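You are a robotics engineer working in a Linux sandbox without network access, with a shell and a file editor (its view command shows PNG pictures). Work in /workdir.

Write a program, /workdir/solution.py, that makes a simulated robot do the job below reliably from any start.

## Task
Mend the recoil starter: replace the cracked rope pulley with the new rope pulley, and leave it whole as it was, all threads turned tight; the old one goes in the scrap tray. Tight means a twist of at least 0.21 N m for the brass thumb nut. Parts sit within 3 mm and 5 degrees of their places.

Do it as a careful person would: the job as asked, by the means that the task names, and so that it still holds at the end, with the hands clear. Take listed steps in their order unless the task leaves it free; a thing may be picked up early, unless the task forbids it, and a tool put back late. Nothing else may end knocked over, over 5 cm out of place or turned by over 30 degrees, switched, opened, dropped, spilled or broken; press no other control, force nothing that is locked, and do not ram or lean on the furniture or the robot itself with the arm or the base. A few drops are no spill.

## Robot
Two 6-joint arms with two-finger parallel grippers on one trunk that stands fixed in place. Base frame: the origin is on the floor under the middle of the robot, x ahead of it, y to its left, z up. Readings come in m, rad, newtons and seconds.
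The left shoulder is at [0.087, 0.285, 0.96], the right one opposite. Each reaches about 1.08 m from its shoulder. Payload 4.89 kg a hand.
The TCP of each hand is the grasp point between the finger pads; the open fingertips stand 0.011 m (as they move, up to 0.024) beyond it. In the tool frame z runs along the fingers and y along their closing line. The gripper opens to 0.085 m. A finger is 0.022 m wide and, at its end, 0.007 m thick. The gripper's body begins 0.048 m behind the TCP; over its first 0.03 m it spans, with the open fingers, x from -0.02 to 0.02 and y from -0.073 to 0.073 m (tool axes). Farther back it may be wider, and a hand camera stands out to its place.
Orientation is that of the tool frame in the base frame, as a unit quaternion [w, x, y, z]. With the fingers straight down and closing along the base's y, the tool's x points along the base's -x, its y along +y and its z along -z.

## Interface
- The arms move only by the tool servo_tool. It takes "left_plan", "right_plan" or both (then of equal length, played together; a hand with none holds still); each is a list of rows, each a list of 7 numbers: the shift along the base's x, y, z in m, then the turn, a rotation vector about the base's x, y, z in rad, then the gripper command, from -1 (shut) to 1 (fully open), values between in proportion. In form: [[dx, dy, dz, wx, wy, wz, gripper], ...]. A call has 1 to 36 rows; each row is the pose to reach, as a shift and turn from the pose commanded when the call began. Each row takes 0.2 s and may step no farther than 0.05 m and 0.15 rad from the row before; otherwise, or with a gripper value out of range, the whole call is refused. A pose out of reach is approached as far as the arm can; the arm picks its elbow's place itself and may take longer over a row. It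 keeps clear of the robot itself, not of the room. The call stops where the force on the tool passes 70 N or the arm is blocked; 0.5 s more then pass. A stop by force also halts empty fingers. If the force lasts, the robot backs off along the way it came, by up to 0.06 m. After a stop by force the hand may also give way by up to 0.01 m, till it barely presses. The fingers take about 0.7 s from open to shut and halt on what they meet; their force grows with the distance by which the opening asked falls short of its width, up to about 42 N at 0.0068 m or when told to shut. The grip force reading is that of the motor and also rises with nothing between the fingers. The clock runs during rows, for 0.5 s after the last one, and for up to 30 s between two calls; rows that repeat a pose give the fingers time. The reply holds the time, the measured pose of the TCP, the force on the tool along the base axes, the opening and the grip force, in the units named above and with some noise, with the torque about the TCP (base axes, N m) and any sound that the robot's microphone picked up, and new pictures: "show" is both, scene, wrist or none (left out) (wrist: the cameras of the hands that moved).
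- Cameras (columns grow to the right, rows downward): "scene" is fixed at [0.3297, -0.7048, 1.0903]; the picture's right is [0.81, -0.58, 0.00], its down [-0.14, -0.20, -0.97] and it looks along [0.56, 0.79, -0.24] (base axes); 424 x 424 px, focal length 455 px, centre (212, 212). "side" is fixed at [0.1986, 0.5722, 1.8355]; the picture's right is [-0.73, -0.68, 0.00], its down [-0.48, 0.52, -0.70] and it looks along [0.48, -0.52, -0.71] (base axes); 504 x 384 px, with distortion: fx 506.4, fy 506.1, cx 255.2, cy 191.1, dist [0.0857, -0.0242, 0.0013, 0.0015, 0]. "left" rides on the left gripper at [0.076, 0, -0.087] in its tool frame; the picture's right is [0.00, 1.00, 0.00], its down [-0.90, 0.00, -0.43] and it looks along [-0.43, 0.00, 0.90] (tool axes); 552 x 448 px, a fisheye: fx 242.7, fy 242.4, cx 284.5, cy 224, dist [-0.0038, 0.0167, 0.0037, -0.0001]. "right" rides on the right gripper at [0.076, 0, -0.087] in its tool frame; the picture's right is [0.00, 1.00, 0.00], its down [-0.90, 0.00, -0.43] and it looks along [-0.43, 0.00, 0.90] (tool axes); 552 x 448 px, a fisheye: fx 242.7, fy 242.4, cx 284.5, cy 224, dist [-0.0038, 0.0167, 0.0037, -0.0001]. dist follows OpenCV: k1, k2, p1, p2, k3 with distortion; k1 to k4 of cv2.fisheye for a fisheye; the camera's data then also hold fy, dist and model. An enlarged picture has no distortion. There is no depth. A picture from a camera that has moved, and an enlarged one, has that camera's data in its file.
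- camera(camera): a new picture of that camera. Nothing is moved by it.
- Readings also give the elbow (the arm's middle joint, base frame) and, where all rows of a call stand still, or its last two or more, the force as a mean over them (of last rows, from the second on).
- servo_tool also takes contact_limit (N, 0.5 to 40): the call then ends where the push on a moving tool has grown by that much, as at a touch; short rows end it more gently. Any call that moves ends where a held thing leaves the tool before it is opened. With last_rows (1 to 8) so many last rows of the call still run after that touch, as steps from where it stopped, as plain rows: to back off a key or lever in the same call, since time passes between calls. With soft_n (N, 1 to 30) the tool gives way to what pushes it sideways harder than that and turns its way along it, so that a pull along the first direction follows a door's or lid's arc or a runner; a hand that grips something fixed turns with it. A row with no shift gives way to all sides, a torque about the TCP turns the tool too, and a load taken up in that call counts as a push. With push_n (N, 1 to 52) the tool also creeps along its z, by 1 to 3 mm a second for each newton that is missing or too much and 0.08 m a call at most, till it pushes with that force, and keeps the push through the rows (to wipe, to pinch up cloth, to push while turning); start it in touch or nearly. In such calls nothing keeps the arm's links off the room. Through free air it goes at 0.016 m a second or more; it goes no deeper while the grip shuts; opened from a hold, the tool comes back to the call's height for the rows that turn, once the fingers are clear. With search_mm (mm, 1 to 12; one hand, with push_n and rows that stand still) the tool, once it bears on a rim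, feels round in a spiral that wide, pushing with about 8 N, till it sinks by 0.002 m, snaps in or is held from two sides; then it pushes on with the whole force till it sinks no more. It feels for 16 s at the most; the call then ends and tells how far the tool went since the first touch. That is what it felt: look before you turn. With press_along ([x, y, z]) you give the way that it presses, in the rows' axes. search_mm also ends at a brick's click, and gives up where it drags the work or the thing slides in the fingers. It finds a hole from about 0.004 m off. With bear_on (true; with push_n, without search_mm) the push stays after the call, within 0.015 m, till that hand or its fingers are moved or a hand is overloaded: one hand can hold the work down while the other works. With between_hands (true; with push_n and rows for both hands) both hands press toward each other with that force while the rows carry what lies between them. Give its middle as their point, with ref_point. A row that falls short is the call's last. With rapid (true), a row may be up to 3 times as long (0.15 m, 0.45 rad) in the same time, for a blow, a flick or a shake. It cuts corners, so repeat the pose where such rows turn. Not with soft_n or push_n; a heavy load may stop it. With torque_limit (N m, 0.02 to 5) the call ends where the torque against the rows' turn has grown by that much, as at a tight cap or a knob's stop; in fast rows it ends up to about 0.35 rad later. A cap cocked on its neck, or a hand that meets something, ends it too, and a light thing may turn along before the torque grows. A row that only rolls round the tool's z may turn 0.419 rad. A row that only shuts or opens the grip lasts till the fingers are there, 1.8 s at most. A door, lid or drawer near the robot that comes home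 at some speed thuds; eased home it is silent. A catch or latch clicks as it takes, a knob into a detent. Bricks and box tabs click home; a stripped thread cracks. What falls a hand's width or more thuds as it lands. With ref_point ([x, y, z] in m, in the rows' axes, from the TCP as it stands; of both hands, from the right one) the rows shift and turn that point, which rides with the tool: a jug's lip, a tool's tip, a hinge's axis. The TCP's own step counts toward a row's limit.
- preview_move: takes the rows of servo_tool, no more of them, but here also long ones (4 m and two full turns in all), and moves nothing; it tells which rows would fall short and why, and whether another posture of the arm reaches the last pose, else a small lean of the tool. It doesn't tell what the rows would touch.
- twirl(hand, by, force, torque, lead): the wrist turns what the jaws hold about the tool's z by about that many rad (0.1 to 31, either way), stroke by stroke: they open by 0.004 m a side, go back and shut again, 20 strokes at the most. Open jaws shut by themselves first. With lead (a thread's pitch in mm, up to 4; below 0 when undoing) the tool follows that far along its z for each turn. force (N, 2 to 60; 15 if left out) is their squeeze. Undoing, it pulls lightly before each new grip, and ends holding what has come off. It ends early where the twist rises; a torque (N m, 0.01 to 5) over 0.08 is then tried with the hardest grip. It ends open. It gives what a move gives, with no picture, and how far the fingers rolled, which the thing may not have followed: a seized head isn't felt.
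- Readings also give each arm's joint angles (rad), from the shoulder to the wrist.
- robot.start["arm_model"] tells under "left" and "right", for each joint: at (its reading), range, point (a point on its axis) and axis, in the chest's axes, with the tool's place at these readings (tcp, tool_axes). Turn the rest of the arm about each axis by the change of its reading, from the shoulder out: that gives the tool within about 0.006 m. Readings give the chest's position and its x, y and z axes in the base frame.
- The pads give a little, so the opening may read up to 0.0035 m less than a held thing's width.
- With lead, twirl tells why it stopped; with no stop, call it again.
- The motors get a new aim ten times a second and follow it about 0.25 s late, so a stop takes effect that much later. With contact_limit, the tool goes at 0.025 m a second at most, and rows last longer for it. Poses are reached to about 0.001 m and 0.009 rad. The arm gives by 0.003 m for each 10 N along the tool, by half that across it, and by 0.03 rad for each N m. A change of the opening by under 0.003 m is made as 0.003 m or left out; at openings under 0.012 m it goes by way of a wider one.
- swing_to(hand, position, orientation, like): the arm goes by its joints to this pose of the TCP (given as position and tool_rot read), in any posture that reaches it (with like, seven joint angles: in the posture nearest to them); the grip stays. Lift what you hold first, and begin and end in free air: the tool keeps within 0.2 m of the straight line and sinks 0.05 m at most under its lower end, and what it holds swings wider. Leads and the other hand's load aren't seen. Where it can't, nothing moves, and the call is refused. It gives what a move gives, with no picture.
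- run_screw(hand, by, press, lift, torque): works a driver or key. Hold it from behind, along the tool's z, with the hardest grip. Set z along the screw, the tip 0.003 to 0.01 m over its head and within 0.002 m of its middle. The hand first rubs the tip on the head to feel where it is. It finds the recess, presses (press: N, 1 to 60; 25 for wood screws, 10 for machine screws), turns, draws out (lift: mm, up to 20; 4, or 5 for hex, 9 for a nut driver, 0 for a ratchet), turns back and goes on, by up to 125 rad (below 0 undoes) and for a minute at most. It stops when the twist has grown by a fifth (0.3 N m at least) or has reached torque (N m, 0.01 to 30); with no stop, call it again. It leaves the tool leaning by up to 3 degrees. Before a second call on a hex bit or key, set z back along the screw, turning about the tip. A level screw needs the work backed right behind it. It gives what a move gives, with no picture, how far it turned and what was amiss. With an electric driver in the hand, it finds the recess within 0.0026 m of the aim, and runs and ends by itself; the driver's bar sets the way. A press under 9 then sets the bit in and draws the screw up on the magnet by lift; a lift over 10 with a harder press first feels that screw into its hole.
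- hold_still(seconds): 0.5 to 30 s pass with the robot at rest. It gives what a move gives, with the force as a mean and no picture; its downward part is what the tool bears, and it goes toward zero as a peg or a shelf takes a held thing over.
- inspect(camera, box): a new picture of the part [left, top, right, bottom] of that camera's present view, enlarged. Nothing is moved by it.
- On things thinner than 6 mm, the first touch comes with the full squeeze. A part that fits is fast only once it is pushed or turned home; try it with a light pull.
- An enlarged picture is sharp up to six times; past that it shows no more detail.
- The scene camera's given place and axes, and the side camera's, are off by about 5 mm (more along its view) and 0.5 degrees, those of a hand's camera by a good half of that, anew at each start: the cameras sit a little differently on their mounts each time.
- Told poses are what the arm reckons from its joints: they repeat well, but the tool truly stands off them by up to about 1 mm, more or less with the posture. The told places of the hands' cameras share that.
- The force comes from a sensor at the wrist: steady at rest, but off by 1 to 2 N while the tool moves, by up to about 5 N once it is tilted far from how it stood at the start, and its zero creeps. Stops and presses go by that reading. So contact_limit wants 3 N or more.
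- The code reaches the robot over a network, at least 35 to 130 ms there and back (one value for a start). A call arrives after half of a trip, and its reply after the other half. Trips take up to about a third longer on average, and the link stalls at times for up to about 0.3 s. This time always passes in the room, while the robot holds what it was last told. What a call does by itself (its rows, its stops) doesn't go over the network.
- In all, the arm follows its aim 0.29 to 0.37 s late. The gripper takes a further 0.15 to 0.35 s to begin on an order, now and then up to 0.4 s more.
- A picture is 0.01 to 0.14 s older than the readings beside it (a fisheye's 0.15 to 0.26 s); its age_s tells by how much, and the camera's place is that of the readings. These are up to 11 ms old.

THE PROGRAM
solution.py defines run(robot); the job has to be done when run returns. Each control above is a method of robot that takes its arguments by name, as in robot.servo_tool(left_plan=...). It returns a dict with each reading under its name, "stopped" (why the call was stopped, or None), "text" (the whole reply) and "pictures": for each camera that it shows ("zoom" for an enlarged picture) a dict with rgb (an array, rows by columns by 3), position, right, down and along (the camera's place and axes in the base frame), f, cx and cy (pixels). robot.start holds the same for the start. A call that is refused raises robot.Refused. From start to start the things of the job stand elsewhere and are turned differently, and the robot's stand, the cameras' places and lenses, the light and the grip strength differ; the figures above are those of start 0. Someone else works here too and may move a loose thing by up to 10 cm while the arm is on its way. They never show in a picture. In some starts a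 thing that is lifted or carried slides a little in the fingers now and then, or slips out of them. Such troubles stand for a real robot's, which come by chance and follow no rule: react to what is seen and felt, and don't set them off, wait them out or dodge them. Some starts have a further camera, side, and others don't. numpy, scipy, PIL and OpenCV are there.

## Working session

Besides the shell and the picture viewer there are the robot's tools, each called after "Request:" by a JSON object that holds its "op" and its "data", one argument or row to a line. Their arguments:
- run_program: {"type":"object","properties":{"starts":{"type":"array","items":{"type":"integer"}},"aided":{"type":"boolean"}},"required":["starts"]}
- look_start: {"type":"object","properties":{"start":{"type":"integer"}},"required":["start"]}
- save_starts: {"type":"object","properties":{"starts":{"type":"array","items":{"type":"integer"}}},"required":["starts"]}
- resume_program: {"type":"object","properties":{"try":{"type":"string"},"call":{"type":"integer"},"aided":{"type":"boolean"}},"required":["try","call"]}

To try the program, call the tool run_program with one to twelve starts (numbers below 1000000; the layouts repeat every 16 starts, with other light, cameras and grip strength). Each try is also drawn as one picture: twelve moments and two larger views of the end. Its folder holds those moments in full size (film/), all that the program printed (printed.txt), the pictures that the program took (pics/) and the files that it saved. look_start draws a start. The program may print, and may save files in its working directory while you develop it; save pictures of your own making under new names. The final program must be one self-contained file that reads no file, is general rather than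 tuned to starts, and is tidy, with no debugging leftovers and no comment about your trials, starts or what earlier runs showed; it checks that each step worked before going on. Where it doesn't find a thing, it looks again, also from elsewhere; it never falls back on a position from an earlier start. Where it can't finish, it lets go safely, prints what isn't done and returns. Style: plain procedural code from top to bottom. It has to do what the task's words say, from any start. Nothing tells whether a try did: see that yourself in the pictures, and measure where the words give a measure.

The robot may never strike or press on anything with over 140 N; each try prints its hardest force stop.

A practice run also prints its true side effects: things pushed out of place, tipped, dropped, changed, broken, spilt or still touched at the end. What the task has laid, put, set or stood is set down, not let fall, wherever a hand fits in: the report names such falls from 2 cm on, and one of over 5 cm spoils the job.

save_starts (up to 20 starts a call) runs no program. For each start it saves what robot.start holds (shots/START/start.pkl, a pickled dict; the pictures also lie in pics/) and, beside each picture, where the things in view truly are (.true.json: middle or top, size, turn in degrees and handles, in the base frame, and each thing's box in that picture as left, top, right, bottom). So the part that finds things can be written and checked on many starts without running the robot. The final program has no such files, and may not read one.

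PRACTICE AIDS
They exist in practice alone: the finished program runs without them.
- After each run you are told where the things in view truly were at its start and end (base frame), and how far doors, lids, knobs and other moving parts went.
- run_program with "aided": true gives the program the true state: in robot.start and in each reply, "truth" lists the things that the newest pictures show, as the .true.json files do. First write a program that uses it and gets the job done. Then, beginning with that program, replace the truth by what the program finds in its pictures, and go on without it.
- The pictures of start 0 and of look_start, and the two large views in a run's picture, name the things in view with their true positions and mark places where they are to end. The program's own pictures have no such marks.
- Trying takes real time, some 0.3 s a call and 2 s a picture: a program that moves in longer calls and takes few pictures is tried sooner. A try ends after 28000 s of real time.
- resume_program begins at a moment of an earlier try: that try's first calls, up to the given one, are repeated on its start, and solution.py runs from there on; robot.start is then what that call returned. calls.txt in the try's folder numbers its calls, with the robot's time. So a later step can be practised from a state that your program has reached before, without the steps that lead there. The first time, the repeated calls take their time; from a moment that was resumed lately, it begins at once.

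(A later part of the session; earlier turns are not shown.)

```bash
cd /workdir && cat mk.sh && wc -l dev/p1.py dev/p2.py dev/wrap.py && cat dev/p1.py
```

```text
#!/bin/sh
cd /workdir
if [ "$1" = final ]; then cat dev/p1.py dev/p2.py > solution.py; else cat dev/p1.py dev/p2.py dev/wrap.py > solution.py; fi
python3 -m py_compile solution.py && (python3 -m pyflakes solution.py 2>/dev/null; true)
  353 dev/p1.py
  679 dev/p2.py
   57 dev/wrap.py
 1089 total
"""Replace the cracked rope pulley of a recoil starter.

The left hand strips the starter (thumb nut, friction plate, two pawls), lays the cracked
pulley in the scrap tray, fits the new pulley and builds the starter up again. A pulley that
one hand cannot carry all the way changes hands on a bare spot of the bench. Things are found
by fitting their edges in the pictures of the hand cameras. Poses are 4 x 4 matrices in the
base frame; a thing's own frame has its origin in the middle of its foot and z up.
"""
from types import SimpleNamespace

import cv2
import numpy as np
from numpy.linalg import inv, norm
from scipy.optimize import least_squares
from scipy.spatial.transform import Rotation

MM = 0.001
DEG = np.pi / 180


class Trouble(Exception):
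    """A step did not go as it should."""


# ---------------------------------------------------------------- poses

def frame(position=(0, 0, 0), turn=(0, 0, 0)):
    pose = np.eye(4)
    pose[:3, :3] = Rotation.from_rotvec(turn).as_matrix()
    pose[:3, 3] = position
    return pose


def upright(position, yaw=0.0):
    return frame(position, (0, 0, yaw))


def raised(pose, height):
    return frame((0, 0, height)) @ pose


def apply(pose, points):
    return points @ pose[:3, :3].T + pose[:3, 3]


def turn_of(pose):
    return Rotation.from_matrix(pose[:3, :3]).as_rotvec()


def yaw_of(pose):
    return np.arctan2(-pose[0, 1], pose[1, 1])


def tilt_of(pose):
    return np.arccos(np.clip(pose[2, 2], -1, 1))


def apart(a, b):
    """Level distance between two poses."""
    return norm(a[:2, 3] - b[:2, 3])


def wrap(angle, period=2 * np.pi):
    return (angle + period / 2) % period - period / 2


# ---------------------------------------------------------------- shapes (drawn in mm)
# An edge point is (x, y, z, tangent x, tangent y, foot). Outlines run anticlockwise. The foot
# of a wall shows only from the side that the wall faces. A solid is an upright cylinder
# (radius, bottom, top) on the thing's axis that hides what lies behind it.

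def ring(radius, z, centre=(0, 0), foot=0):
    angle = np.linspace(0, 2 * np.pi, int(12 * np.sqrt(radius)), endpoint=False)
    cos, sin = np.cos(angle), np.sin(angle)
    return np.column_stack([(centre[0] + radius * cos) * MM, (centre[1] + radius * sin) * MM,
                            np.full_like(angle, z * MM), -sin, cos, np.full_like(angle, foot)])


def outline(corners, z, spacing, foot=0):
    points = []
    for start, end in zip(np.array(corners), np.roll(corners, -1, axis=0)):
        length = norm(end - start)
        count = max(1, int(length / spacing))
        for share in (np.arange(count) + 1) / (count + 1):
            x, y = start + share * (end - start)
            points.append([x * MM, y * MM, z * MM, *(end - start) / length, foot])
    return np.array(points)


def rectangle(x, y):
    return [(x, y), (-x, y), (-x, -y), (x, -y)]


def make_shape(edges, solids, face, warmth, period=0.0, **sizes):
    """face: points of even colour; warmth: range of (red - blue) / (red + blue) there;
    period: turn after which it looks the same (0 if round)."""
    edges = np.vstack(edges)
    return SimpleNamespace(edges=edges, solids=np.reshape(solids, (-1, 3)) * MM, face=face[:, :3],
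                           warmth=warmth, period=period, radius=norm(edges[:, :2], axis=1).max(),
                           height=edges[:, 2].max(), **{k: v * MM for k, v in sizes.items()})


WINDOW = np.array([(30, -5.95), (43.6, -8.65), (43.6, 8.65), (30, 5.95)])
PIN_OFFSET = 19
PULLEY_EDGES = [ring(58, 15), outline(WINDOW, 15, 1.5), outline(-WINDOW, 15, 1.5),
                ring(29, 15, foot=1), ring(28.9, 30.5), ring(7.2, 30.7),
                ring(1.7, 40, (0, PIN_OFFSET)), ring(1.7, 40, (0, -PIN_OFFSET))]
PULLEY_SOLIDS = [(58, 0, 14), (29, 15, 30)]
PAWL_BORE = -10.5
PAWL_OUTLINE = [(9.5, -3.95), (16.3, -0.5), (9.5, 3.95)] + [
    (PAWL_BORE + 5.8 * np.cos(a), 5.8 * np.sin(a)) for a in np.linspace(43, 317, 21) * DEG]

# width: across the grip; opening: of the fingers on the way to it; grip: height of their tips;
# slack: how far one picture may misjudge its level.
NEW_PULLEY = make_shape(PULLEY_EDGES, PULLEY_SOLIDS, ring(50, 15), (-0.2, 0.11), np.pi,
                        width=57, opening=80, grip=19, slack=0.6)
OLD_PULLEY = make_shape(PULLEY_EDGES, PULLEY_SOLIDS, ring(50, 15), (0.11, 0.45), np.pi,
                        width=57, opening=80, grip=19, slack=0.6)
PAWL = make_shape([outline(PAWL_OUTLINE, 10.7, 1), outline(PAWL_OUTLINE, 0.2, 2, foot=1),
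                   ring(3.45, 10.7, (PAWL_BORE, 0))],
                  [], outline(rectangle(5, 2), 10.7, 1), (0.25, 1), 2 * np.pi,
                  width=32.6, opening=44, grip=2.5, slack=1.5)
PLATE = make_shape([ring(26.55, 3), ring(11.9, 3, foot=1), ring(11.6, 14), ring(4.9, 14)],
                   [(12, 3, 13)], ring(20, 3), (-0.25, 0.2),
                   width=24, opening=42, grip=4.5, slack=1.2)
NUT = make_shape([ring(13.6, 15), ring(13.6, 0, foot=1), ring(4.3, 15)],
                 [(14, 0, 14)], ring(9, 15), (0.3, 1),
                 width=27.5, opening=44, grip=2.5, slack=1.5)
HOUSING = make_shape([outline(rectangle(78, 85), 9, 6), ring(68, 36), ring(64.9, 36)],
                     [(68, 9, 33)], ring(66.5, 36), (0.08, 1), np.pi, slack=3)
TRAY = make_shape([outline(rectangle(79.6, 74.3), 26, 6)], [],
                  outline(rectangle(72, 67), 10, 10), (-0.4, 0.12), np.pi, slack=3)

# Seats in the housing's frame; the pawls' in the pulley's.
PULLEY_SEAT = frame((0, 0, 20 * MM))
PLATE_SEAT = frame((0, 0, 63 * MM))
NUT_SEAT = frame((0, 0, 77 * MM))
PAWL_SEATS = [upright((0, 0, 0), side) @ upright((0, -PIN_OFFSET * MM, 31 * MM), 28 * DEG)
              @ frame((-PAWL_BORE * MM, 0, 0)) for side in (np.pi, 0)]
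STUD_TOP = 86 * MM
BOARD_THICKNESS = 6 * MM
TRAY_FLOOR = 4 * MM

STARTER = SimpleNamespace(**vars(HOUSING))
STARTER.edges = np.vstack([HOUSING.edges] + [
    shape.edges + [0, 0, seat[2, 3], 0, 0, 0]
    for shape, seat in ((OLD_PULLEY, PULLEY_SEAT), (PLATE, PLATE_SEAT), (NUT, NUT_SEAT))])
STARTER.solids = np.array([(68, 9, 33), (29, 35, 50), (27, 63, 65), (12, 66, 77), (14, 77, 91)]) * MM
STARTER.height = NUT_SEAT[2, 3] + NUT.height


# ---------------------------------------------------------------- seeing

FREE = np.array([5 * MM] * 3 + [5 * DEG] * 3)
FLAT = FREE * [1, 1, 0, 0, 0, 1]
LEAST_SCORE = 0.45


def finger_reach(width):
    """How far the fingertips stand beyond the TCP at this opening."""
    return np.sqrt(0.0575 ** 2 - (width / 2 - 0.0055) ** 2) - 0.033


def project(lens, camera, points):
    local = (points - camera[:3, 3]) @ camera[:3, :3]
    if lens.get("model") == "fisheye":
        radius = np.hypot(local[..., 0], local[..., 1]) + 1e-9
        angle = np.arctan2(radius, local[..., 2])
        scale = angle * np.polyval([*lens["dist"][::-1], 1], angle ** 2) / radius
    else:
        scale = 1 / np.maximum(local[..., 2], 1e-3)
    focal = [lens["f"], lens.get("fy", lens["f"])]
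    return local[..., :2] * scale[..., None] * focal + [lens["cx"], lens["cy"]]


def sample(image, pixels):
    grid = (pixels.reshape(len(pixels), -1, 2) - 0.5).astype(np.float32)
    values = cv2.remap(image, grid, None, cv2.INTER_LINEAR, borderMode=cv2.BORDER_REPLICATE)
    return values.reshape(*pixels.shape[:-1], -1)


def colours(view, points):
    return sample(view.image, project(view.lens, view.camera, points))


def edge_field(image):
    """Per pixel a complex number: size 0 to 1 for the edge's strength, angle twice its direction."""
    image = cv2.GaussianBlur(np.log(image + 20), (0, 0), 0.8)
    along = (cv2.Sobel(image, -1, 0, 1) - 1j * cv2.Sobel(image, -1, 1, 0)) / 8
    return (along ** 2).sum(-1) / ((abs(along) ** 2).sum(-1) + 0.0006)


def make_view(hand, picture):
    camera = np.eye(4)
    camera[:3] = np.column_stack([picture[key] for key in ("right", "down", "along", "position")])
    image = cv2.GaussianBlur(np.ascontiguousarray(picture["rgb"], np.float32), (0, 0), 0.9)
    return SimpleNamespace(lens=picture, camera=camera @ hand.correction, image=image,
                           field=edge_field(image), tool=hand.pose, width=hand.width,
                           held=hand.held and (hand.held.shape, hand.pose @ hand.hold))


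def behind_solids(shape, pose, points, eye):
    points, eye = apply(inv(pose), points), apply(inv(pose), eye)
    slope = (eye - points)[:, :2] / np.maximum(eye[2] - points[:, 2:], 1e-3)
    nearest = -(points[:, :2] * slope).sum(1) / ((slope ** 2).sum(1) + 1e-9)
    hidden = np.zeros(len(points), bool)
    for radius, bottom, top in shape.solids:
        rise = np.clip(nearest, np.maximum(bottom - points[:, 2], 0), top - points[:, 2])
        passing = norm(points[:, :2] + rise[:, None] * slope, axis=1)
        hidden |= (points[:, 2] < top) & (passing < radius - 0.5 * MM)
    return hidden


def in_sight(view, points):
    """Which points lie in the picture and not behind the gripper."""
    pixels = project(view.lens, view.camera, points)
    seen = ((pixels > 5) & (pixels < np.array(view.image.shape[1::-1]) - 5)).all(-1)
    local, eye = apply(inv(view.tool), points), apply(inv(view.tool), view.camera[:3, 3])
    for x in (0.011, 0, -0.011):
        share = (x - eye[0]) / np.minimum(local[..., 0] - eye[0], -1e-6)
        y, z = (eye[k] + share * (local[..., k] - eye[k]) for k in (1, 2))
        finger = (abs(y) > view.width / 2) & (abs(y) < view.width / 2 + 0.008 + 0.6 * (0.02 - z))
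        seen &= ~((share < 1) & (z < finger_reach(view.width) + MM) & (finger | (z < -0.03)))
    return seen


def visible_edges(view, shape, pose):
    eye = view.camera[:3, 3]
    points = apply(pose, shape.edges[:, :3])
    toward = apply(inv(pose), eye)[:2] - shape.edges[:, :2]
    facing = toward[:, 0] * shape.edges[:, 4] - toward[:, 1] * shape.edges[:, 3] > 0.02
    seen = in_sight(view, points) & (facing | (shape.edges[:, 5] == 0))
    seen &= ~behind_solids(shape, pose, points, eye)
    if view.held and view.held[0] is not shape:
        seen &= ~behind_solids(*view.held, points, eye)
    return shape.edges[seen]


def draw_edges(view, edges, pose):
    """Where these edge points fall in the picture, and their directions there."""
    points = apply(pose, edges[:, :3])
    pixels = project(view.lens, view.camera, points)
    along = project(view.lens, view.camera, points + 1e-4 * edges[:, 3:5] @ pose[:3, :2].T) - pixels
    return pixels, along / norm(along, axis=1, keepdims=True)


def score(view, shape, pose):
    """How well the picture shows the shape at this pose: about 0 for not at all, 1 at most."""
    edges = visible_edges(view, shape, pose)
    if len(edges) < len(shape.edges) / 5:
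        return 0.0
    red, _, blue = colours(view, apply(pose, shape.face)).T
    warmth = np.median((red - blue) / (red + blue + 5))
    if not shape.warmth[0] <= warmth <= shape.warmth[1]:
        return 0.0
    pixels, along = draw_edges(view, edges, pose)
    field = view.field[pixels[:, 1].astype(int), pixels[:, 0].astype(int)]
    return float((field * (along[:, 0] - 1j * along[:, 1]) ** 2).real.mean())


def match(view, shape, pose, reach):
    """Pair the shape's edge points with the picture's edges up to reach pixels beside them."""
    edges = visible_edges(view, shape, pose)
    if len(edges) == 0:
        return None
    pixels, along = draw_edges(view, edges, pose)
    across = along[:, ::-1] * [-1, 1]
    steps = np.arange(-reach - 1.5, reach + 1.6, 0.5)
    lines = pixels[:, None] + steps[:, None] * across[:, None]
    profile = sum(sample(view.image, lines + k * along[:, None]) for k in (-2, 0, 2)) / 3
    slope = norm(profile[:, 2:] - profile[:, :-2], axis=2) / (profile.mean((1, 2))[:, None] + 20)
    before, middle, after, steps = slope[:, :-2], slope[:, 1:-1], slope[:, 2:], steps[2:-2]
    peaks = middle * ((middle > before) & (middle >= after))
    best = np.arange(len(edges)), (np.sqrt(peaks) * np.exp(-(steps / reach) ** 2)).argmax(1)
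    bend = np.minimum(before[best] - 2 * middle[best] + after[best], -1e-9)
    offset = steps[best[1]] + np.clip(0.25 * (before[best] - after[best]) / bend, -0.5, 0.5)
    weight = (peaks[best] > 0.015) * np.sqrt(peaks[best] / (peaks[best] + 0.1))
    return view, edges[:, :3], pixels + offset[:, None] * across, across, weight


def solve(pairings, pose, leeway, tolerance, camera_leeway=np.zeros(6)):
    """The pose, and the correction of the camera, that bring paired edges together."""
    def unpack(x):
        shift, correction = x[:6] * leeway, x[6:] * camera_leeway
        return pose @ frame(shift[:3], shift[3:]), frame(correction[:3], correction[3:])

    def misfit(x):
        placed, correction = unpack(x)
        terms = [x]
        for view, points, pixels, across, weight in pairings:
            drawn = project(view.lens, view.camera @ correction, apply(placed, points))
            off = ((drawn - pixels) * across).sum(1) / tolerance
            terms.append(weight * tolerance * np.sign(off) * np.sqrt(np.log1p(off ** 2)))
        return np.concatenate(terms)

    return unpack(least_squares(misfit, np.zeros(12), max_nfev=15).x)


def fit(view, shape, pose, leeway, reaches):
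    for reach in reaches:
        pairing = match(view, shape, pose, reach)
        if pairing:
            pose, _ = solve([pairing], pose, leeway, reach / 4)
    return pose


def scan(view, shape, guess, spread, count):
    """The likeliest poses in the plane of the guess, up to spread from it."""
    step = min(shape.radius / 22, 2.5 * MM)
    inner, margin = int(spread / step) + 1, int(shape.radius / step) + 2
    axis = np.arange(-inner - margin, inner + margin + 1) * step
    x, y = np.meshgrid(axis, axis)
    edges = shape.edges[shape.edges[:, 5] == 0][::2]
    fields = {}
    for z in np.unique(edges[:, 2]):
        points = apply(guess, np.dstack([x, y, np.full_like(x, z)]))
        fields[z] = (edge_field(colours(view, points)) * in_sight(view, points)).astype(np.complex64)
    size = 2 * inner + 1
    best, best_yaw = np.full((size, size), -np.inf), np.zeros((size, size))
    for yaw in np.arange(0, shape.period + 1e-6, 2 * step / shape.radius):
        spin = np.exp(1j * yaw)
        total = np.zeros((size, size), np.float32)
        for px, py, z, tx, ty, _ in edges:
            cell = complex(px, py) * spin / step
            row, column = margin + round(cell.imag), margin + round(cell.real)
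            expected = complex(complex(tx, ty) * spin).conjugate() ** 2
            total += (fields[z][row:row + size, column:column + size] * expected).real
        best_yaw[total > best] = yaw
        best = np.maximum(best, total)
    poses = []
    for _ in range(count):
        row, column = np.unravel_index(best.argmax(), best.shape)
        poses.append(guess @ upright(((column - inner) * step, (row - inner) * step, 0),
                                     best_yaw[row, column]))
        best[max(row - 6, 0):row + 7, max(column - 6, 0):column + 7] = -np.inf
    return poses


def locate(view, shape, guess, spread):
    """The shape's pose in the picture, or None. It keeps the guess's level if that agrees."""
    poses = [fit(view, shape, fit(view, shape, pose, FLAT, (10,)), FREE, (10, 6, 4, 2))
             for pose in scan(view, shape, guess, spread, 1 if spread < shape.radius else 5)]
    pose = max(poses, key=lambda pose: score(view, shape, pose))
    if score(view, shape, pose) < LEAST_SCORE:
        return None
    shift = inv(guess) @ pose
    if shape.period:
        yaw = wrap(yaw_of(shift), shape.period)
        shift = shift @ upright((0, 0, 0), yaw - yaw_of(shift))
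    if tilt_of(shift) > 2 * DEG:
        return guess @ shift
    level = shift[2, 3] if abs(shift[2, 3]) > shape.slack else 0
    return fit(view, shape, guess @ upright((*shift[:2, 3], level), yaw_of(shift)), FLAT, (6, 3, 2))
```

```bash
cd /workdir && cat dev/p2.py
```

```text
# ---------------------------------------------------------------- moving

TOUCH = 3.0            # N
WRIST_RANGE = 2.88     # rad to either side; a full stroke is then eleven flats of the nut
UPRIGHT_REACH = 0.895  # from the arm's first axis, with the fingers straight down
MOST_LEAN = 0.55
HOVER = 0.06


def make_hand(robot, name):
    shoulder = np.add(robot.start["arm_model"][name]["point"][0], robot.start["chest position"])
    hand = SimpleNamespace(robot=robot, name=name, shoulder=shoulder[:2], command=1.0, held=None,
                           hold=None, correction=np.eye(4), calibrated=False)
    view = make_view(hand, read(hand, robot.start)["pictures"][name])
    hand.lens, hand.mount = view.lens, inv(hand.pose) @ view.camera
    return hand


def read(hand, reply):
    w, x, y, z = reply[hand.name + "_tool_rot"]
    hand.pose = frame(reply[hand.name + "_position"], Rotation.from_quat([x, y, z, w]).as_rotvec())
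    hand.width = reply[hand.name + "_grip_width"]
    hand.twist = reply[hand.name + "_ft_torque"][2]
    hand.wrist = reply[hand.name + "_joint angles"][-1]
    return reply


def look(hand, centre, radius):
    """A picture from the hand's camera, enlarged to show this far round a point."""
    camera = hand.pose @ hand.mount @ hand.correction
    half = hand.lens["f"] * radius / norm(centre - camera[:3, 3])
    if half > 170:
        return make_view(hand, hand.robot.camera(camera=hand.name)["pictures"][hand.name])
    size = np.array(hand.lens["rgb"].shape[1::-1])
    middle = np.clip(project(hand.lens, camera, centre), half, size - half)
    box = [int(v) for v in (*(middle - half), *(middle + half))]
    return make_view(hand, hand.robot.inspect(camera=hand.name, box=box)["pictures"]["zoom"])


def spot_check(hand, thing, spread):
    """Look for a thing close to where it should be. Returns its pose or None."""
    middle = apply(thing.pose, np.array([0, 0, min(thing.shape.height, 0.04) / 2]))
    return locate(look(hand, middle, thing.shape.radius + spread), thing.shape, thing.pose, spread)


def servo(hand, rows, **limits):
    """Play the rows and tell whether something stopped them."""
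    plan = [[*map(float, row), hand.command] for row in rows]
    reply = read(hand, hand.robot.servo_tool(**{hand.name + "_plan": plan}, **limits))
    thing = hand.held
    if thing:
        thing.pose = hand.pose @ hand.hold
        if hand.width < thing.shape.width - 4.5 * MM:
            hand.held, thing.fallen = None, True
            raise Trouble("it slipped out of the fingers")
    return bool(reply["stopped"])


def set_fingers(hand, width):
    hand.command = float(np.clip(width / 0.0425 - 1, -1, 1))
    servo(hand, np.zeros((2, 6)))


def roll(hand, angle, rise=0.0, **limits):
    """Turn the wrist, anticlockwise as seen from above."""
    count = int(abs(angle) / 0.41) + 1
    whole = np.array([0, 0, rise, *(-angle * hand.pose[:3, 2])])
    return servo(hand, [whole * k / count for k in range(1, count + 1)], **limits)


def step_to(hand, goal):
    return np.concatenate([goal[:3, 3] - hand.pose[:3, 3], turn_of(goal @ inv(hand.pose))])


def move(hand, goal):
    turn = wrap(hand.wrist + yaw_of(goal) - yaw_of(hand.pose)) - hand.wrist
    if abs(turn) > 1.3:
        roll(hand, turn)
    whole = step_to(hand, goal)
    count = min(int(max(norm(whole[:3]) / 0.035, norm(whole[3:]) / 0.14)) + 1, 34)
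    stopped = servo(hand, [whole * min(k / count, 1) for k in range(1, count + 3)])
    if stopped or norm(step_to(hand, goal)[:3]) > 6 * MM:
        raise Trouble(f"the {hand.name} hand cannot get there")


def aim(hand, goal):
    """Move, and correct the landing till it is within a few tenths of a millimetre."""
    for _ in range(4):
        off = step_to(hand, goal)
        if norm(off[:2]) < 0.3 * MM and abs(off[2]) < 0.6 * MM and norm(off[3:]) < 0.5 * DEG:
            return
        move(hand, goal)


def rise(hand, height):
    """Go straight up, as far as the arm reaches."""
    count = int(height / 0.025) + 1
    return servo(hand, [[0, 0, height * min(k / count, 1), 0, 0, 0] for k in range(1, count + 3)])


def sink(hand, goal, step):
    """Go down to the goal or to the first touch. Returns the height left over the goal."""
    whole = step_to(hand, goal)
    count = min(int(abs(whole[2]) / step) + 1, 34)
    rows = [[*whole[:2], whole[2] * min(k / count, 1), *whole[3:]] for k in range(1, count + 3)]
    servo(hand, rows, contact_limit=TOUCH)
    return hand.pose[2, 3] - goal[2, 3]


def travel(hand, goal):
    """Go to the goal, gaining height first."""
    if apart(hand.pose, goal) > 5 * MM and goal[2, 3] > hand.pose[2, 3] + 3 * MM:
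        rise(hand, min(goal[2, 3] - hand.pose[2, 3], 0.08))
    move(hand, goal)


def tool_pose(position, yaw, lean=0.0):
    """Fingers down, leaning toward yaw, with the camera behind them."""
    return upright(position, yaw) @ frame(turn=(0, np.pi - lean, 0))


def bearing(hand, pose):
    x, y = pose[:2, 3] - hand.shoulder
    return np.arctan2(y, x)


def lean_for(hand, pose):
    """How far the fingers must lean outward to reach that far."""
    return max(norm(pose[:2, 3] - hand.shoulder) - UPRIGHT_REACH, 0) / 0.24


def withdraw(hand):
    rest = tool_pose((hand.shoulder[0] + 0.45, hand.shoulder[1], 1.05), 0)
    if apart(hand.pose, rest) > 0.02:
        travel(hand, rest)


# ---------------------------------------------------------------- finding

def make_thing(name, shape, position):
    return SimpleNamespace(name=name, shape=shape, pose=frame(position), fallen=False)


def overlook(hand, position, radius):
    """A picture from high over a place, or from as near to that as the arm gets."""
    out = position[:2] - (0.08, 0) - hand.shoulder
    over = hand.shoulder + out * min(1, 0.82 / norm(out))
    travel(hand, tool_pose((*over, position[2] + 0.25), 0, 0.2))
    return look(hand, position, radius)


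def search(hand, thing, spread, levels=(0,)):
    """Look widely for a thing, from one place after another."""
    guess = upright(thing.pose[:3, 3], yaw_of(thing.pose))
    for side in ((0, 0, 0), (0, 0.12, 0), (0, -0.12, 0), (-0.12, 0, 0), (0.1, 0, 0)):
        view = overlook(hand, guess[:3, 3] + side, spread)
        for level in levels:
            pose = locate(view, thing.shape, raised(frame(side) @ guess, level), spread)
            if pose is not None:
                thing.pose = upright(pose[:3, 3], yaw_of(pose))
                return
    raise Trouble(f"the {thing.name} is nowhere to be seen")


def find(hand, thing, hover):
    """Bring the hand to hover(), which follows the thing's pose, and measure the thing from there."""
    for _ in range(4):
        travel(hand, hover())
        pose = spot_check(hand, thing, 0.02)
        if pose is None:
            search(hand, thing, 0.16)
            continue
        thing.pose = pose
        if apart(hand.pose, hover()) < 0.015:
            return
    raise Trouble(f"the {thing.name} cannot be made out from close by")


def calibrate(hand, thing, hover, opening, height):
    """Learn how the camera sits on the hand: from views of a thing at three turns of the wrist,
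    and from its level, felt at this height over its foot with the fingers at this opening."""
    find(hand, thing, lambda: raised(hover(), 0.01))
    above, pairings = hand.pose, []
    for turn in (1.4, -1.4, 0):
        move(hand, above @ frame(turn=(0, 0, turn)))
        view = look(hand, thing.pose[:3, 3] + (0, 0, height / 2), thing.shape.radius * 0.5 + 0.04)
        pose = locate(view, thing.shape, thing.pose, 0.02)
        if pose is None:
            raise Trouble(f"lost sight of the {thing.name}")
        pairings.append(match(view, thing.shape, fit(view, thing.shape, pose, FREE, (3, 2)), 2))
    camera_leeway = np.array([3 * MM, 3 * MM, 6 * MM] + [0.3 * DEG] * 3)
    thing.pose, _ = solve(pairings, thing.pose, FREE, 20, camera_leeway)

    set_fingers(hand, opening)
    tips = np.array([(x, 0, finger_reach(opening)) for x in (-0.011, 0.011)])
    goal = hover()
    goal = raised(goal, thing.pose[2, 3] + height - apply(goal, tips)[:, 2].min())
    move(hand, raised(goal, 0.02))
    if not 2 * MM < sink(hand, raised(goal, -0.015), 1.5 * MM) < 0.028:
        raise Trouble(f"the {thing.name} is not where the fingers feel for it")
    thing.pose[2, 3] = apply(hand.pose, tips)[:, 2].min() - height
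    rise(hand, 0.025)
    pose, correction = solve(pairings, thing.pose, FREE * [1, 1, 0, 1, 1, 1], 2, camera_leeway)
    for view, *_ in pairings:
        view.camera = view.camera @ correction
        if score(view, thing.shape, pose) < LEAST_SCORE:
            raise Trouble(f"the views of the {thing.name} disagree")
    thing.pose = upright(pose[:3, 3], yaw_of(pose))
    hand.correction, hand.calibrated = hand.correction @ correction, True


def map_bench(job):
    """Note for each point of the bench how far the bare green top reaches round it."""
    step = 4 * MM
    x, y = np.meshgrid(np.arange(-0.36, 0.2, step), np.arange(-0.65, 0.45, step))
    job.grid = job.starter.pose[:3, 3] + np.dstack([x, y, np.full_like(x, -BOARD_THICKNESS)])
    bare = np.zeros(x.shape, bool)
    for hand, side in ((job.right, -0.35), (job.left, 0)):
        view = overlook(hand, job.starter.pose[:3, 3] + (-0.03, side, 0), 1.0)
        red, green, blue = cv2.split(cv2.GaussianBlur(colours(view, job.grid), (0, 0), 0.7))
        tint = np.dstack([(green - other) / (green + other + 10) for other in (red, blue)])
        seen = in_sight(view, job.grid) & (green > 25) & (abs(y - side) < 0.38)
        greenness = tint.min(axis=2)
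        bench = np.median(tint[seen & (greenness > np.percentile(greenness[seen], 70))], axis=0)
        bare |= seen & (tint > bench - (0.06, 0.035)).all(axis=2)
    bare = np.pad(cv2.medianBlur(bare.astype(np.uint8), 5), 1)
    job.room = cv2.distanceTransform(bare, cv2.DIST_L2, cv2.DIST_MASK_PRECISE)[1:-1, 1:-1] * step


def free_spot(job, thing, hands, near):
    """A bare spot for the thing, near a point and in easy reach of these hands."""
    room = job.room
    for other in job.parts + [job.tray] + job.obstacles:
        if other is not thing:
            distance = norm(job.grid[..., :2] - other.pose[:2, 3], axis=2)
            room = np.minimum(room, distance - other.shape.radius)
    for hand in hands:
        room = room * (norm(job.grid[..., :2] - hand.shoulder, axis=2) < UPRIGHT_REACH - 0.02)
    wanted = max(thing.shape.radius + 8 * MM, 0.055)
    merit = 30 * np.minimum(room, wanted) - norm(job.grid[..., :2] - near, axis=2)
    best = np.unravel_index(merit.argmax(), merit.shape)
    if room[best] < 0.7 * wanted:
        raise Trouble("there is no free spot on the bench")
    return job.grid[best]


# ---------------------------------------------------------------- handling

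def grip_pose(hand, thing, lean):
    """Pawls are taken by their ends, pulleys by the hub with a window toward the camera."""
    shape = thing.shape
    if lean:
        yaw = bearing(hand, thing.pose)
    elif shape is PAWL:
        yaw = yaw_of(thing.pose) + np.pi / 2
        if abs(wrap(yaw - bearing(hand, thing.pose))) > 2.7:
            yaw += np.pi
    else:
        yaw = wrap(yaw_of(thing.pose), np.pi) if shape.period else 0
    pads = thing.pose[:3, 3] + (0, 0, shape.grip + 4 * MM + 0.011 * np.sin(lean))
    return tool_pose(pads, yaw, lean) @ frame((0, 0, 4 * MM - finger_reach(shape.width)))


def reach_for(hand, thing, least_lean=0.0):
    """Bring the open fingers round a thing and see that it is still between them."""
    def grip():
        lean = max(lean_for(hand, thing.pose), least_lean)
        if lean > MOST_LEAN:
            raise Trouble(f"it is too far for the {hand.name} hand")
        return grip_pose(hand, thing, lean)

    def hover():
        return raised(grip(), HOVER)

    shape = thing.shape
    if not hand.calibrated:
        calibrate(hand, thing, hover, shape.opening, 15 * MM)
    set_fingers(hand, shape.opening)
    find(hand, thing, hover)
    aim(hand, raised(grip(), 0.045))
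    if sink(hand, grip(), 5 * MM) > 1.5 * MM:
        raise Trouble("the fingers met something on the way down")
    pose = spot_check(hand, thing, 8 * MM)
    if pose is None or apart(pose, thing.pose) > (shape.opening - shape.width) / 3:
        raise Trouble("it is no longer between the fingers")
    thing.pose = pose
    aim(hand, grip())


def close_on(hand, thing, squeeze=8 * MM):
    set_fingers(hand, thing.shape.width - squeeze)
    if abs(hand.width - thing.shape.width) > 3 * MM:
        set_fingers(hand, thing.shape.opening)
        raise Trouble("the fingers did not close on it properly")
    hand.held, hand.hold = thing, inv(hand.pose) @ thing.pose


def check_hold(hand):
    """Measure how the held thing sits in the fingers."""
    pose = spot_check(hand, hand.held, 8 * MM)
    if pose is None:
        raise Trouble("it cannot be made out in the fingers")
    hand.held.pose, hand.hold = pose, inv(hand.pose) @ pose


def take(hand, thing, least_lean=0.0):
    reach_for(hand, thing, least_lean)
    close_on(hand, thing)


def lift(job, hand):
    """Raise the held thing off the stud, or clear of the low things on the bench."""
    pose = hand.held.pose
    clear = STUD_TOP + 6 * MM if apart(pose, job.starter.pose) < 0.1 else 0.04
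    height = job.starter.pose[2, 3] + clear - pose[2, 3]
    if height > 0 and rise(hand, height):
        raise Trouble("it is caught on something")


def carrying_pose(hand, position):
    """The tool's pose that has the held thing upright at this position."""
    leaning = hand.pose[2, 2] > -0.998
    yaw = bearing(hand, frame(position)) if leaning else 0
    return upright(position, yaw_of(hand.held.pose) + yaw - yaw_of(hand.pose)) @ inv(hand.hold)


def level_with(hand, goal):
    """The goal, but no lower than the hand is now."""
    return raised(goal, max(hand.pose[2, 3] - goal[2, 3], 0.03))


def lower_onto(hand, position, slack):
    """Lower the held thing till it stands at this position; tell whether it does."""
    check_hold(hand)
    goal = carrying_pose(hand, position)
    move(hand, level_with(hand, goal))
    sink(hand, raised(goal, slack + 4 * MM), 5 * MM)
    return abs(sink(hand, raised(goal, -slack - 2 * MM), 2 * MM) - slack - 2 * MM) < slack


def release(hand):
    """Let go, back off and see that the thing stands as it was set."""
    thing, hand.held = hand.held, None
    set_fingers(hand, thing.shape.opening)
    rise(hand, HOVER)
    thing.pose = upright(thing.pose[:3, 3], yaw_of(thing.pose))
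    pose = spot_check(hand, thing, 0.015)
    if pose is None:
        raise Trouble("it did not stay where it was set")
    thing.pose = pose


def park(job, hand, hands=()):
    """Set the held thing on the bench, on the hand's side or where all these hands reach it."""
    thing = hand.held
    lift(job, hand)
    beside = hand is job.left and not hands
    near = job.starter.pose[:2, 3] + (0, 0.15) if beside else thing.pose[:2, 3] * (1, 0.5)
    spot = free_spot(job, thing, hands or [hand], near)
    move(hand, level_with(hand, carrying_pose(hand, spot)))
    if not lower_onto(hand, spot, 4 * MM):
        job.obstacles.append(make_thing("obstacle", NUT, spot))
        raise Trouble("the spot on the bench is not free")
    release(hand)


def hand_over(job, thing, giver, taker):
    map_bench(job)
    withdraw(taker)
    take(giver, thing)
    park(job, giver, [giver, taker])
    withdraw(giver)


def over_starter(job, hand, seat, yaw_period):
    """Carry the held thing over its seat, given in the housing's frame; returns the seat's pose."""
    def seat_pose():
        pose = job.starter.pose @ seat
        turn = yaw_of(hand.held.pose) - yaw_of(hand.pose) - yaw_of(pose)
        return pose @ upright((0, 0, 0), turn - wrap(turn, yaw_period) if yaw_period else turn)

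    find(hand, job.starter, lambda: raised(seat_pose() @ inv(hand.hold), STUD_TOP + 6 * MM - seat[2, 3]))
    return seat_pose()


def slide_on(hand, seat, depth):
    """Slide the held thing down its pin, whose top is depth over the seat, feeling round for it."""
    for x, y in ((0, 0), (0, 0), (1, 0), (-1, 0), (0, 1), (0, -1), (2, 0), (-2, 0)):
        check_hold(hand)
        if tilt_of(hand.held.pose) > 8 * DEG:
            raise Trouble("it has turned in the fingers")
        goal = seat @ inv(hand.hold) @ frame((0.8 * MM * x, 0.8 * MM * y, 0))
        entry = raised(goal, depth + 3 * MM)
        if hand.pose[2, 3] > entry[2, 3] + 5 * MM:
            aim(hand, level_with(hand, goal))
            sink(hand, entry, 5 * MM)
        aim(hand, entry)
        if sink(hand, raised(goal, -2.5 * MM), 2 * MM) < 4 * MM:
            return
        rise(hand, max(entry[2, 3] - hand.pose[2, 3], 2 * MM))
    raise Trouble("it does not go onto its pin")


def check_seated(thing, seat):
    off = inv(seat) @ thing.pose
    turned = abs(wrap(yaw_of(off), thing.shape.period)) if thing.shape.period else 0
    if norm(off[:3, 3]) > 2 * MM or max(tilt_of(off), turned) > 3.5 * DEG:
        raise Trouble("it does not sit on its seat")


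# ---------------------------------------------------------------- the nut

PITCH = 1.25 * MM
STROKE = 2 * WRIST_RANGE
TIGHT = 0.33           # N m aimed at
TIGHT_ENOUGH = 0.25


def regrip_nut(hand, nut, wrist, squeeze):
    """Let go of the threaded nut, turn the wrist back to this angle and take the nut again.
    Returns the twist that the sensor read while the fingers were free."""
    if hand.held:
        hand.held = None
        set_fingers(hand, 0.038)
    roll(hand, wrist - hand.wrist)
    position = grip_pose(hand, nut, 0)[:3, 3]
    aim(hand, tool_pose(position, yaw_of(hand.pose)))
    zero = hand.twist
    close_on(hand, nut, squeeze)
    return zero


def holds_fast(hand):
    """Pull lightly to feel whether the held nut is on its thread."""
    start = hand.pose[2, 3]
    servo(hand, [[0, 0, min(k, 4) * MM, 0, 0, 0] for k in range(1, 7)], contact_limit=TOUCH + 1)
    return hand.pose[2, 3] - start < 2 * MM


def recentre(job, nut):
    nut.pose = upright((*job.starter.pose[:2, 3], nut.pose[2, 3]))


def unscrew(job, hand, nut):
    reach_for(hand, nut)
    for _ in range(12):
        regrip_nut(hand, nut, -WRIST_RANGE, 8 * MM)
        roll(hand, STROKE, PITCH * STROKE / (2 * np.pi) + 0.7 * MM)
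        if not holds_fast(hand):
            nut.threaded = False
            return
        recentre(job, nut)
    raise Trouble("it does not come off")


def run_down(hand):
    """One stroke down the thread; tells whether the nut has met its seat."""
    angle = -WRIST_RANGE - hand.wrist
    return roll(hand, angle, PITCH * angle / (2 * np.pi), torque_limit=0.1)


def start_thread(job, hand, nut):
    take(hand, nut)
    lift(job, hand)
    seat = over_starter(job, hand, frame((0, 0, STUD_TOP)), 0)
    check_hold(hand)
    middle = apply(hand.hold, np.array([0, 0, NUT.height / 2]))
    if norm(middle[:2]) > 1.5 * MM or tilt_of(nut.pose) > 2.5 * DEG:
        raise Trouble("it sits askew in the fingers")
    roll(hand, WRIST_RANGE - hand.wrist)
    goal = upright(seat[:3, 3], yaw_of(nut.pose)) @ inv(hand.hold)
    aim(hand, raised(goal, 4 * MM))
    sink(hand, raised(goal, -4 * MM), 2 * MM)
    servo(hand, [[0, 0, -MM, 0, 0, 0]] * 2)
    run_down(hand)
    if not holds_fast(hand):
        raise Trouble("the thread did not catch")
    nut.threaded = True


def tighten(hand, nut):
    """Turn the seated nut in small steps till the twist is enough."""
    for _ in range(3):
        zero = regrip_nut(hand, nut, hand.wrist + (60 if hand.wrist < 0 else -60) * DEG, 1.0)
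        most = 0.0
        for _ in range(25):
            servo(hand, [[0, 0, 0, 0, 0, -0.03]] * 3)
            most = max(most, hand.twist - zero)
            if most > TIGHT:
                break
        if most > TIGHT_ENOUGH:
            return
    raise Trouble("it does not get tight")


# ---------------------------------------------------------------- the steps of the job

def survey(job):
    """Find the starter, measure it and the left camera, and find the tray and the new pulley."""
    left, starter = job.left, job.starter
    if not left.calibrated:
        starter.shape = STARTER
        search(left, starter, 0.3, levels=(0, 0.025, -0.025, 0.05, -0.05))
        calibrate(left, starter, lambda: tool_pose(starter.pose[:3, 3] + (0, 0, 0.13), 0), 0, STARTER.height)
        starter.shape, starter.pose = HOUSING, upright(starter.pose[:3, 3], wrap(yaw_of(starter.pose), np.pi))
    map_bench(job)
    for thing in (job.tray, job.new):
        thing.pose[2, 3] = starter.pose[2, 3]
        search(job.right, thing, 0.3)
    withdraw(job.right)


def on_starter(job, thing, seat):
    """Expect a part that has not been handled yet on its seat."""
    if thing.mounted:
        thing.pose, thing.mounted = job.starter.pose @ seat, False


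def take_off_nut(job):
    on_starter(job, job.nut, NUT_SEAT)
    if job.nut.threaded:
        unscrew(job, job.left, job.nut)
    else:
        take(job.left, job.nut)
    park(job, job.left)


def take_off(job, thing, seat):
    on_starter(job, thing, seat)
    take(job.left, thing)
    park(job, job.left)


def scrap_old_pulley(job):
    old, tray, hand, other = job.old, job.tray, job.left, job.right
    on_starter(job, old, PULLEY_SEAT)
    if lean_for(hand, tray.pose) > max(0.35, lean_for(other, tray.pose)):
        hand, other = other, hand
    if lean_for(hand, old.pose) > 0.35 or (hand is job.right and apart(old.pose, job.starter.pose) < 0.1):
        hand_over(job, old, other, hand)
    withdraw(other)
    take(hand, old, lean_for(hand, tray.pose))
    lift(job, hand)
    find(hand, tray, lambda: level_with(hand, carrying_pose(hand, tray.pose[:3, 3] + (0, 0, 0.03))))
    if not lower_onto(hand, tray.pose[:3, 3] + (0, 0, TRAY_FLOOR), 8 * MM):
        raise Trouble("it does not reach the tray's floor")
    release(hand)
    pose = spot_check(hand, tray, 0.02)
    if pose is None or apart(pose, old.pose) > 0.025:
        raise Trouble("it is not in the tray")


def fit_new_pulley(job):
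    hand, new = job.left, job.new
    if lean_for(hand, new.pose) > 0:
        hand_over(job, new, job.right, hand)
    withdraw(job.right)
    take(hand, new)
    lift(job, hand)
    seat = over_starter(job, hand, PULLEY_SEAT, np.pi)
    slide_on(hand, seat, PLATE_SEAT[2, 3] - PULLEY_SEAT[2, 3])
    release(hand)
    check_seated(new, seat)


def fit_pawl(job, pawl, seat_on_pulley):
    hand, new = job.left, job.new
    take(hand, pawl)
    lift(job, hand)
    over_starter(job, hand, PULLEY_SEAT @ seat_on_pulley, 2 * np.pi)
    new.pose = job.starter.pose @ PULLEY_SEAT
    pose = spot_check(hand, new, 5 * MM)
    if pose is None:
        raise Trouble("the new pulley cannot be made out")
    seat = pose @ seat_on_pulley
    slide_on(hand, seat, 9 * MM)
    release(hand)
    check_seated(pawl, seat)


def fit_plate(job):
    hand = job.left
    take(hand, job.plate)
    lift(job, hand)
    seat = over_starter(job, hand, PLATE_SEAT, 0)
    slide_on(hand, seat, STUD_TOP - PLATE_SEAT[2, 3])
    release(hand)
    check_seated(job.plate, seat)


def fit_nut(job):
    hand, nut = job.left, job.nut
    if nut.threaded:
        reach_for(hand, nut)
    else:
        start_thread(job, hand, nut)
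    seat = job.starter.pose @ NUT_SEAT
    for _ in range(12):
        recentre(job, nut)
        regrip_nut(hand, nut, WRIST_RANGE, 5.5 * MM)
        if run_down(hand) and nut.pose[2, 3] < seat[2, 3] + 1.5 * MM:
            break
    else:
        raise Trouble("it does not run down to its seat")
    recentre(job, nut)
    tighten(hand, nut)
    release(hand)
    check_seated(nut, seat)


def free_hands(job):
    """Set down whatever a hand holds and get the hands up."""
    for hand in (job.left, job.right):
        if hand.held is job.nut and job.nut.threaded:
            hand.held = None
        for _ in range(3):
            try:
                if hand.held:
                    park(job, hand)
            except Trouble as trouble:
                print(f"While setting it down: {trouble}.")
        if hand.held:
            sink(hand, raised(hand.pose, -0.15), 5 * MM)
            hand.held = None
        if hand.pose[2, 3] < job.starter.pose[2, 3] + 0.125:
            set_fingers(hand, max(hand.width + 0.012, 0.04))
            rise(hand, job.starter.pose[2, 3] + 0.13 - hand.pose[2, 3])


def persist(job, name, step, *arguments):
    """Do a step, beginning it again after any trouble. Tells whether it got done."""
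    for _ in range(6):
        try:
            step(job, *arguments)
            return True
        except (Trouble, job.robot.Refused) as trouble:
            print(f"{name}: {trouble}.")
            free_hands(job)
    return False


def make_job(robot):
    job = SimpleNamespace(robot=robot, left=make_hand(robot, "left"), right=make_hand(robot, "right"),
                          obstacles=[])
    ahead = np.array([0.85, 0, 0.75])
    job.starter = make_thing("starter", STARTER, ahead + (0, 0.2, 0))
    job.tray = make_thing("scrap tray", TRAY, ahead + (0, -0.1, 0))
    job.new = make_thing("new pulley", NEW_PULLEY, ahead + (0, -0.15, 0))
    job.old = make_thing("cracked pulley", OLD_PULLEY, (0, 0, 0))
    job.nut = make_thing("thumb nut", NUT, (0, 0, 0))
    job.plate = make_thing("friction plate", PLATE, (0, 0, 0))
    job.pawls = [make_thing("pawl", PAWL, (0, 0, 0)) for _ in PAWL_SEATS]
    job.parts = [job.new, job.old, job.nut, job.plate, *job.pawls]
    for thing in job.parts:
        thing.mounted = thing is not job.new
    job.nut.threaded = True
    return job


def run(robot):
    job = make_job(robot)
    steps = [("find the parts", survey),
             ("take off the thumb nut", take_off_nut),
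             ("take off the friction plate", take_off, job.plate, PLATE_SEAT),
             ("take off the first pawl", take_off, job.pawls[0], PULLEY_SEAT @ PAWL_SEATS[0]),
             ("take off the second pawl", take_off, job.pawls[1], PULLEY_SEAT @ PAWL_SEATS[1]),
             ("lay the cracked pulley in the tray", scrap_old_pulley),
             ("fit the new pulley", fit_new_pulley),
             ("fit the first pawl", fit_pawl, job.pawls[0], PAWL_SEATS[0]),
             ("fit the second pawl", fit_pawl, job.pawls[1], PAWL_SEATS[1]),
             ("fit the friction plate", fit_plate),
             ("fit and tighten the thumb nut", fit_nut)]
    while steps and persist(job, *steps[0]):
        steps.pop(0)
    for hand in (job.left, job.right):
        persist(job, "withdraw", lambda job: withdraw(hand))
    print("Not done: " + "; ".join(step[0] for step in steps) if steps else "The starter is mended.")
```

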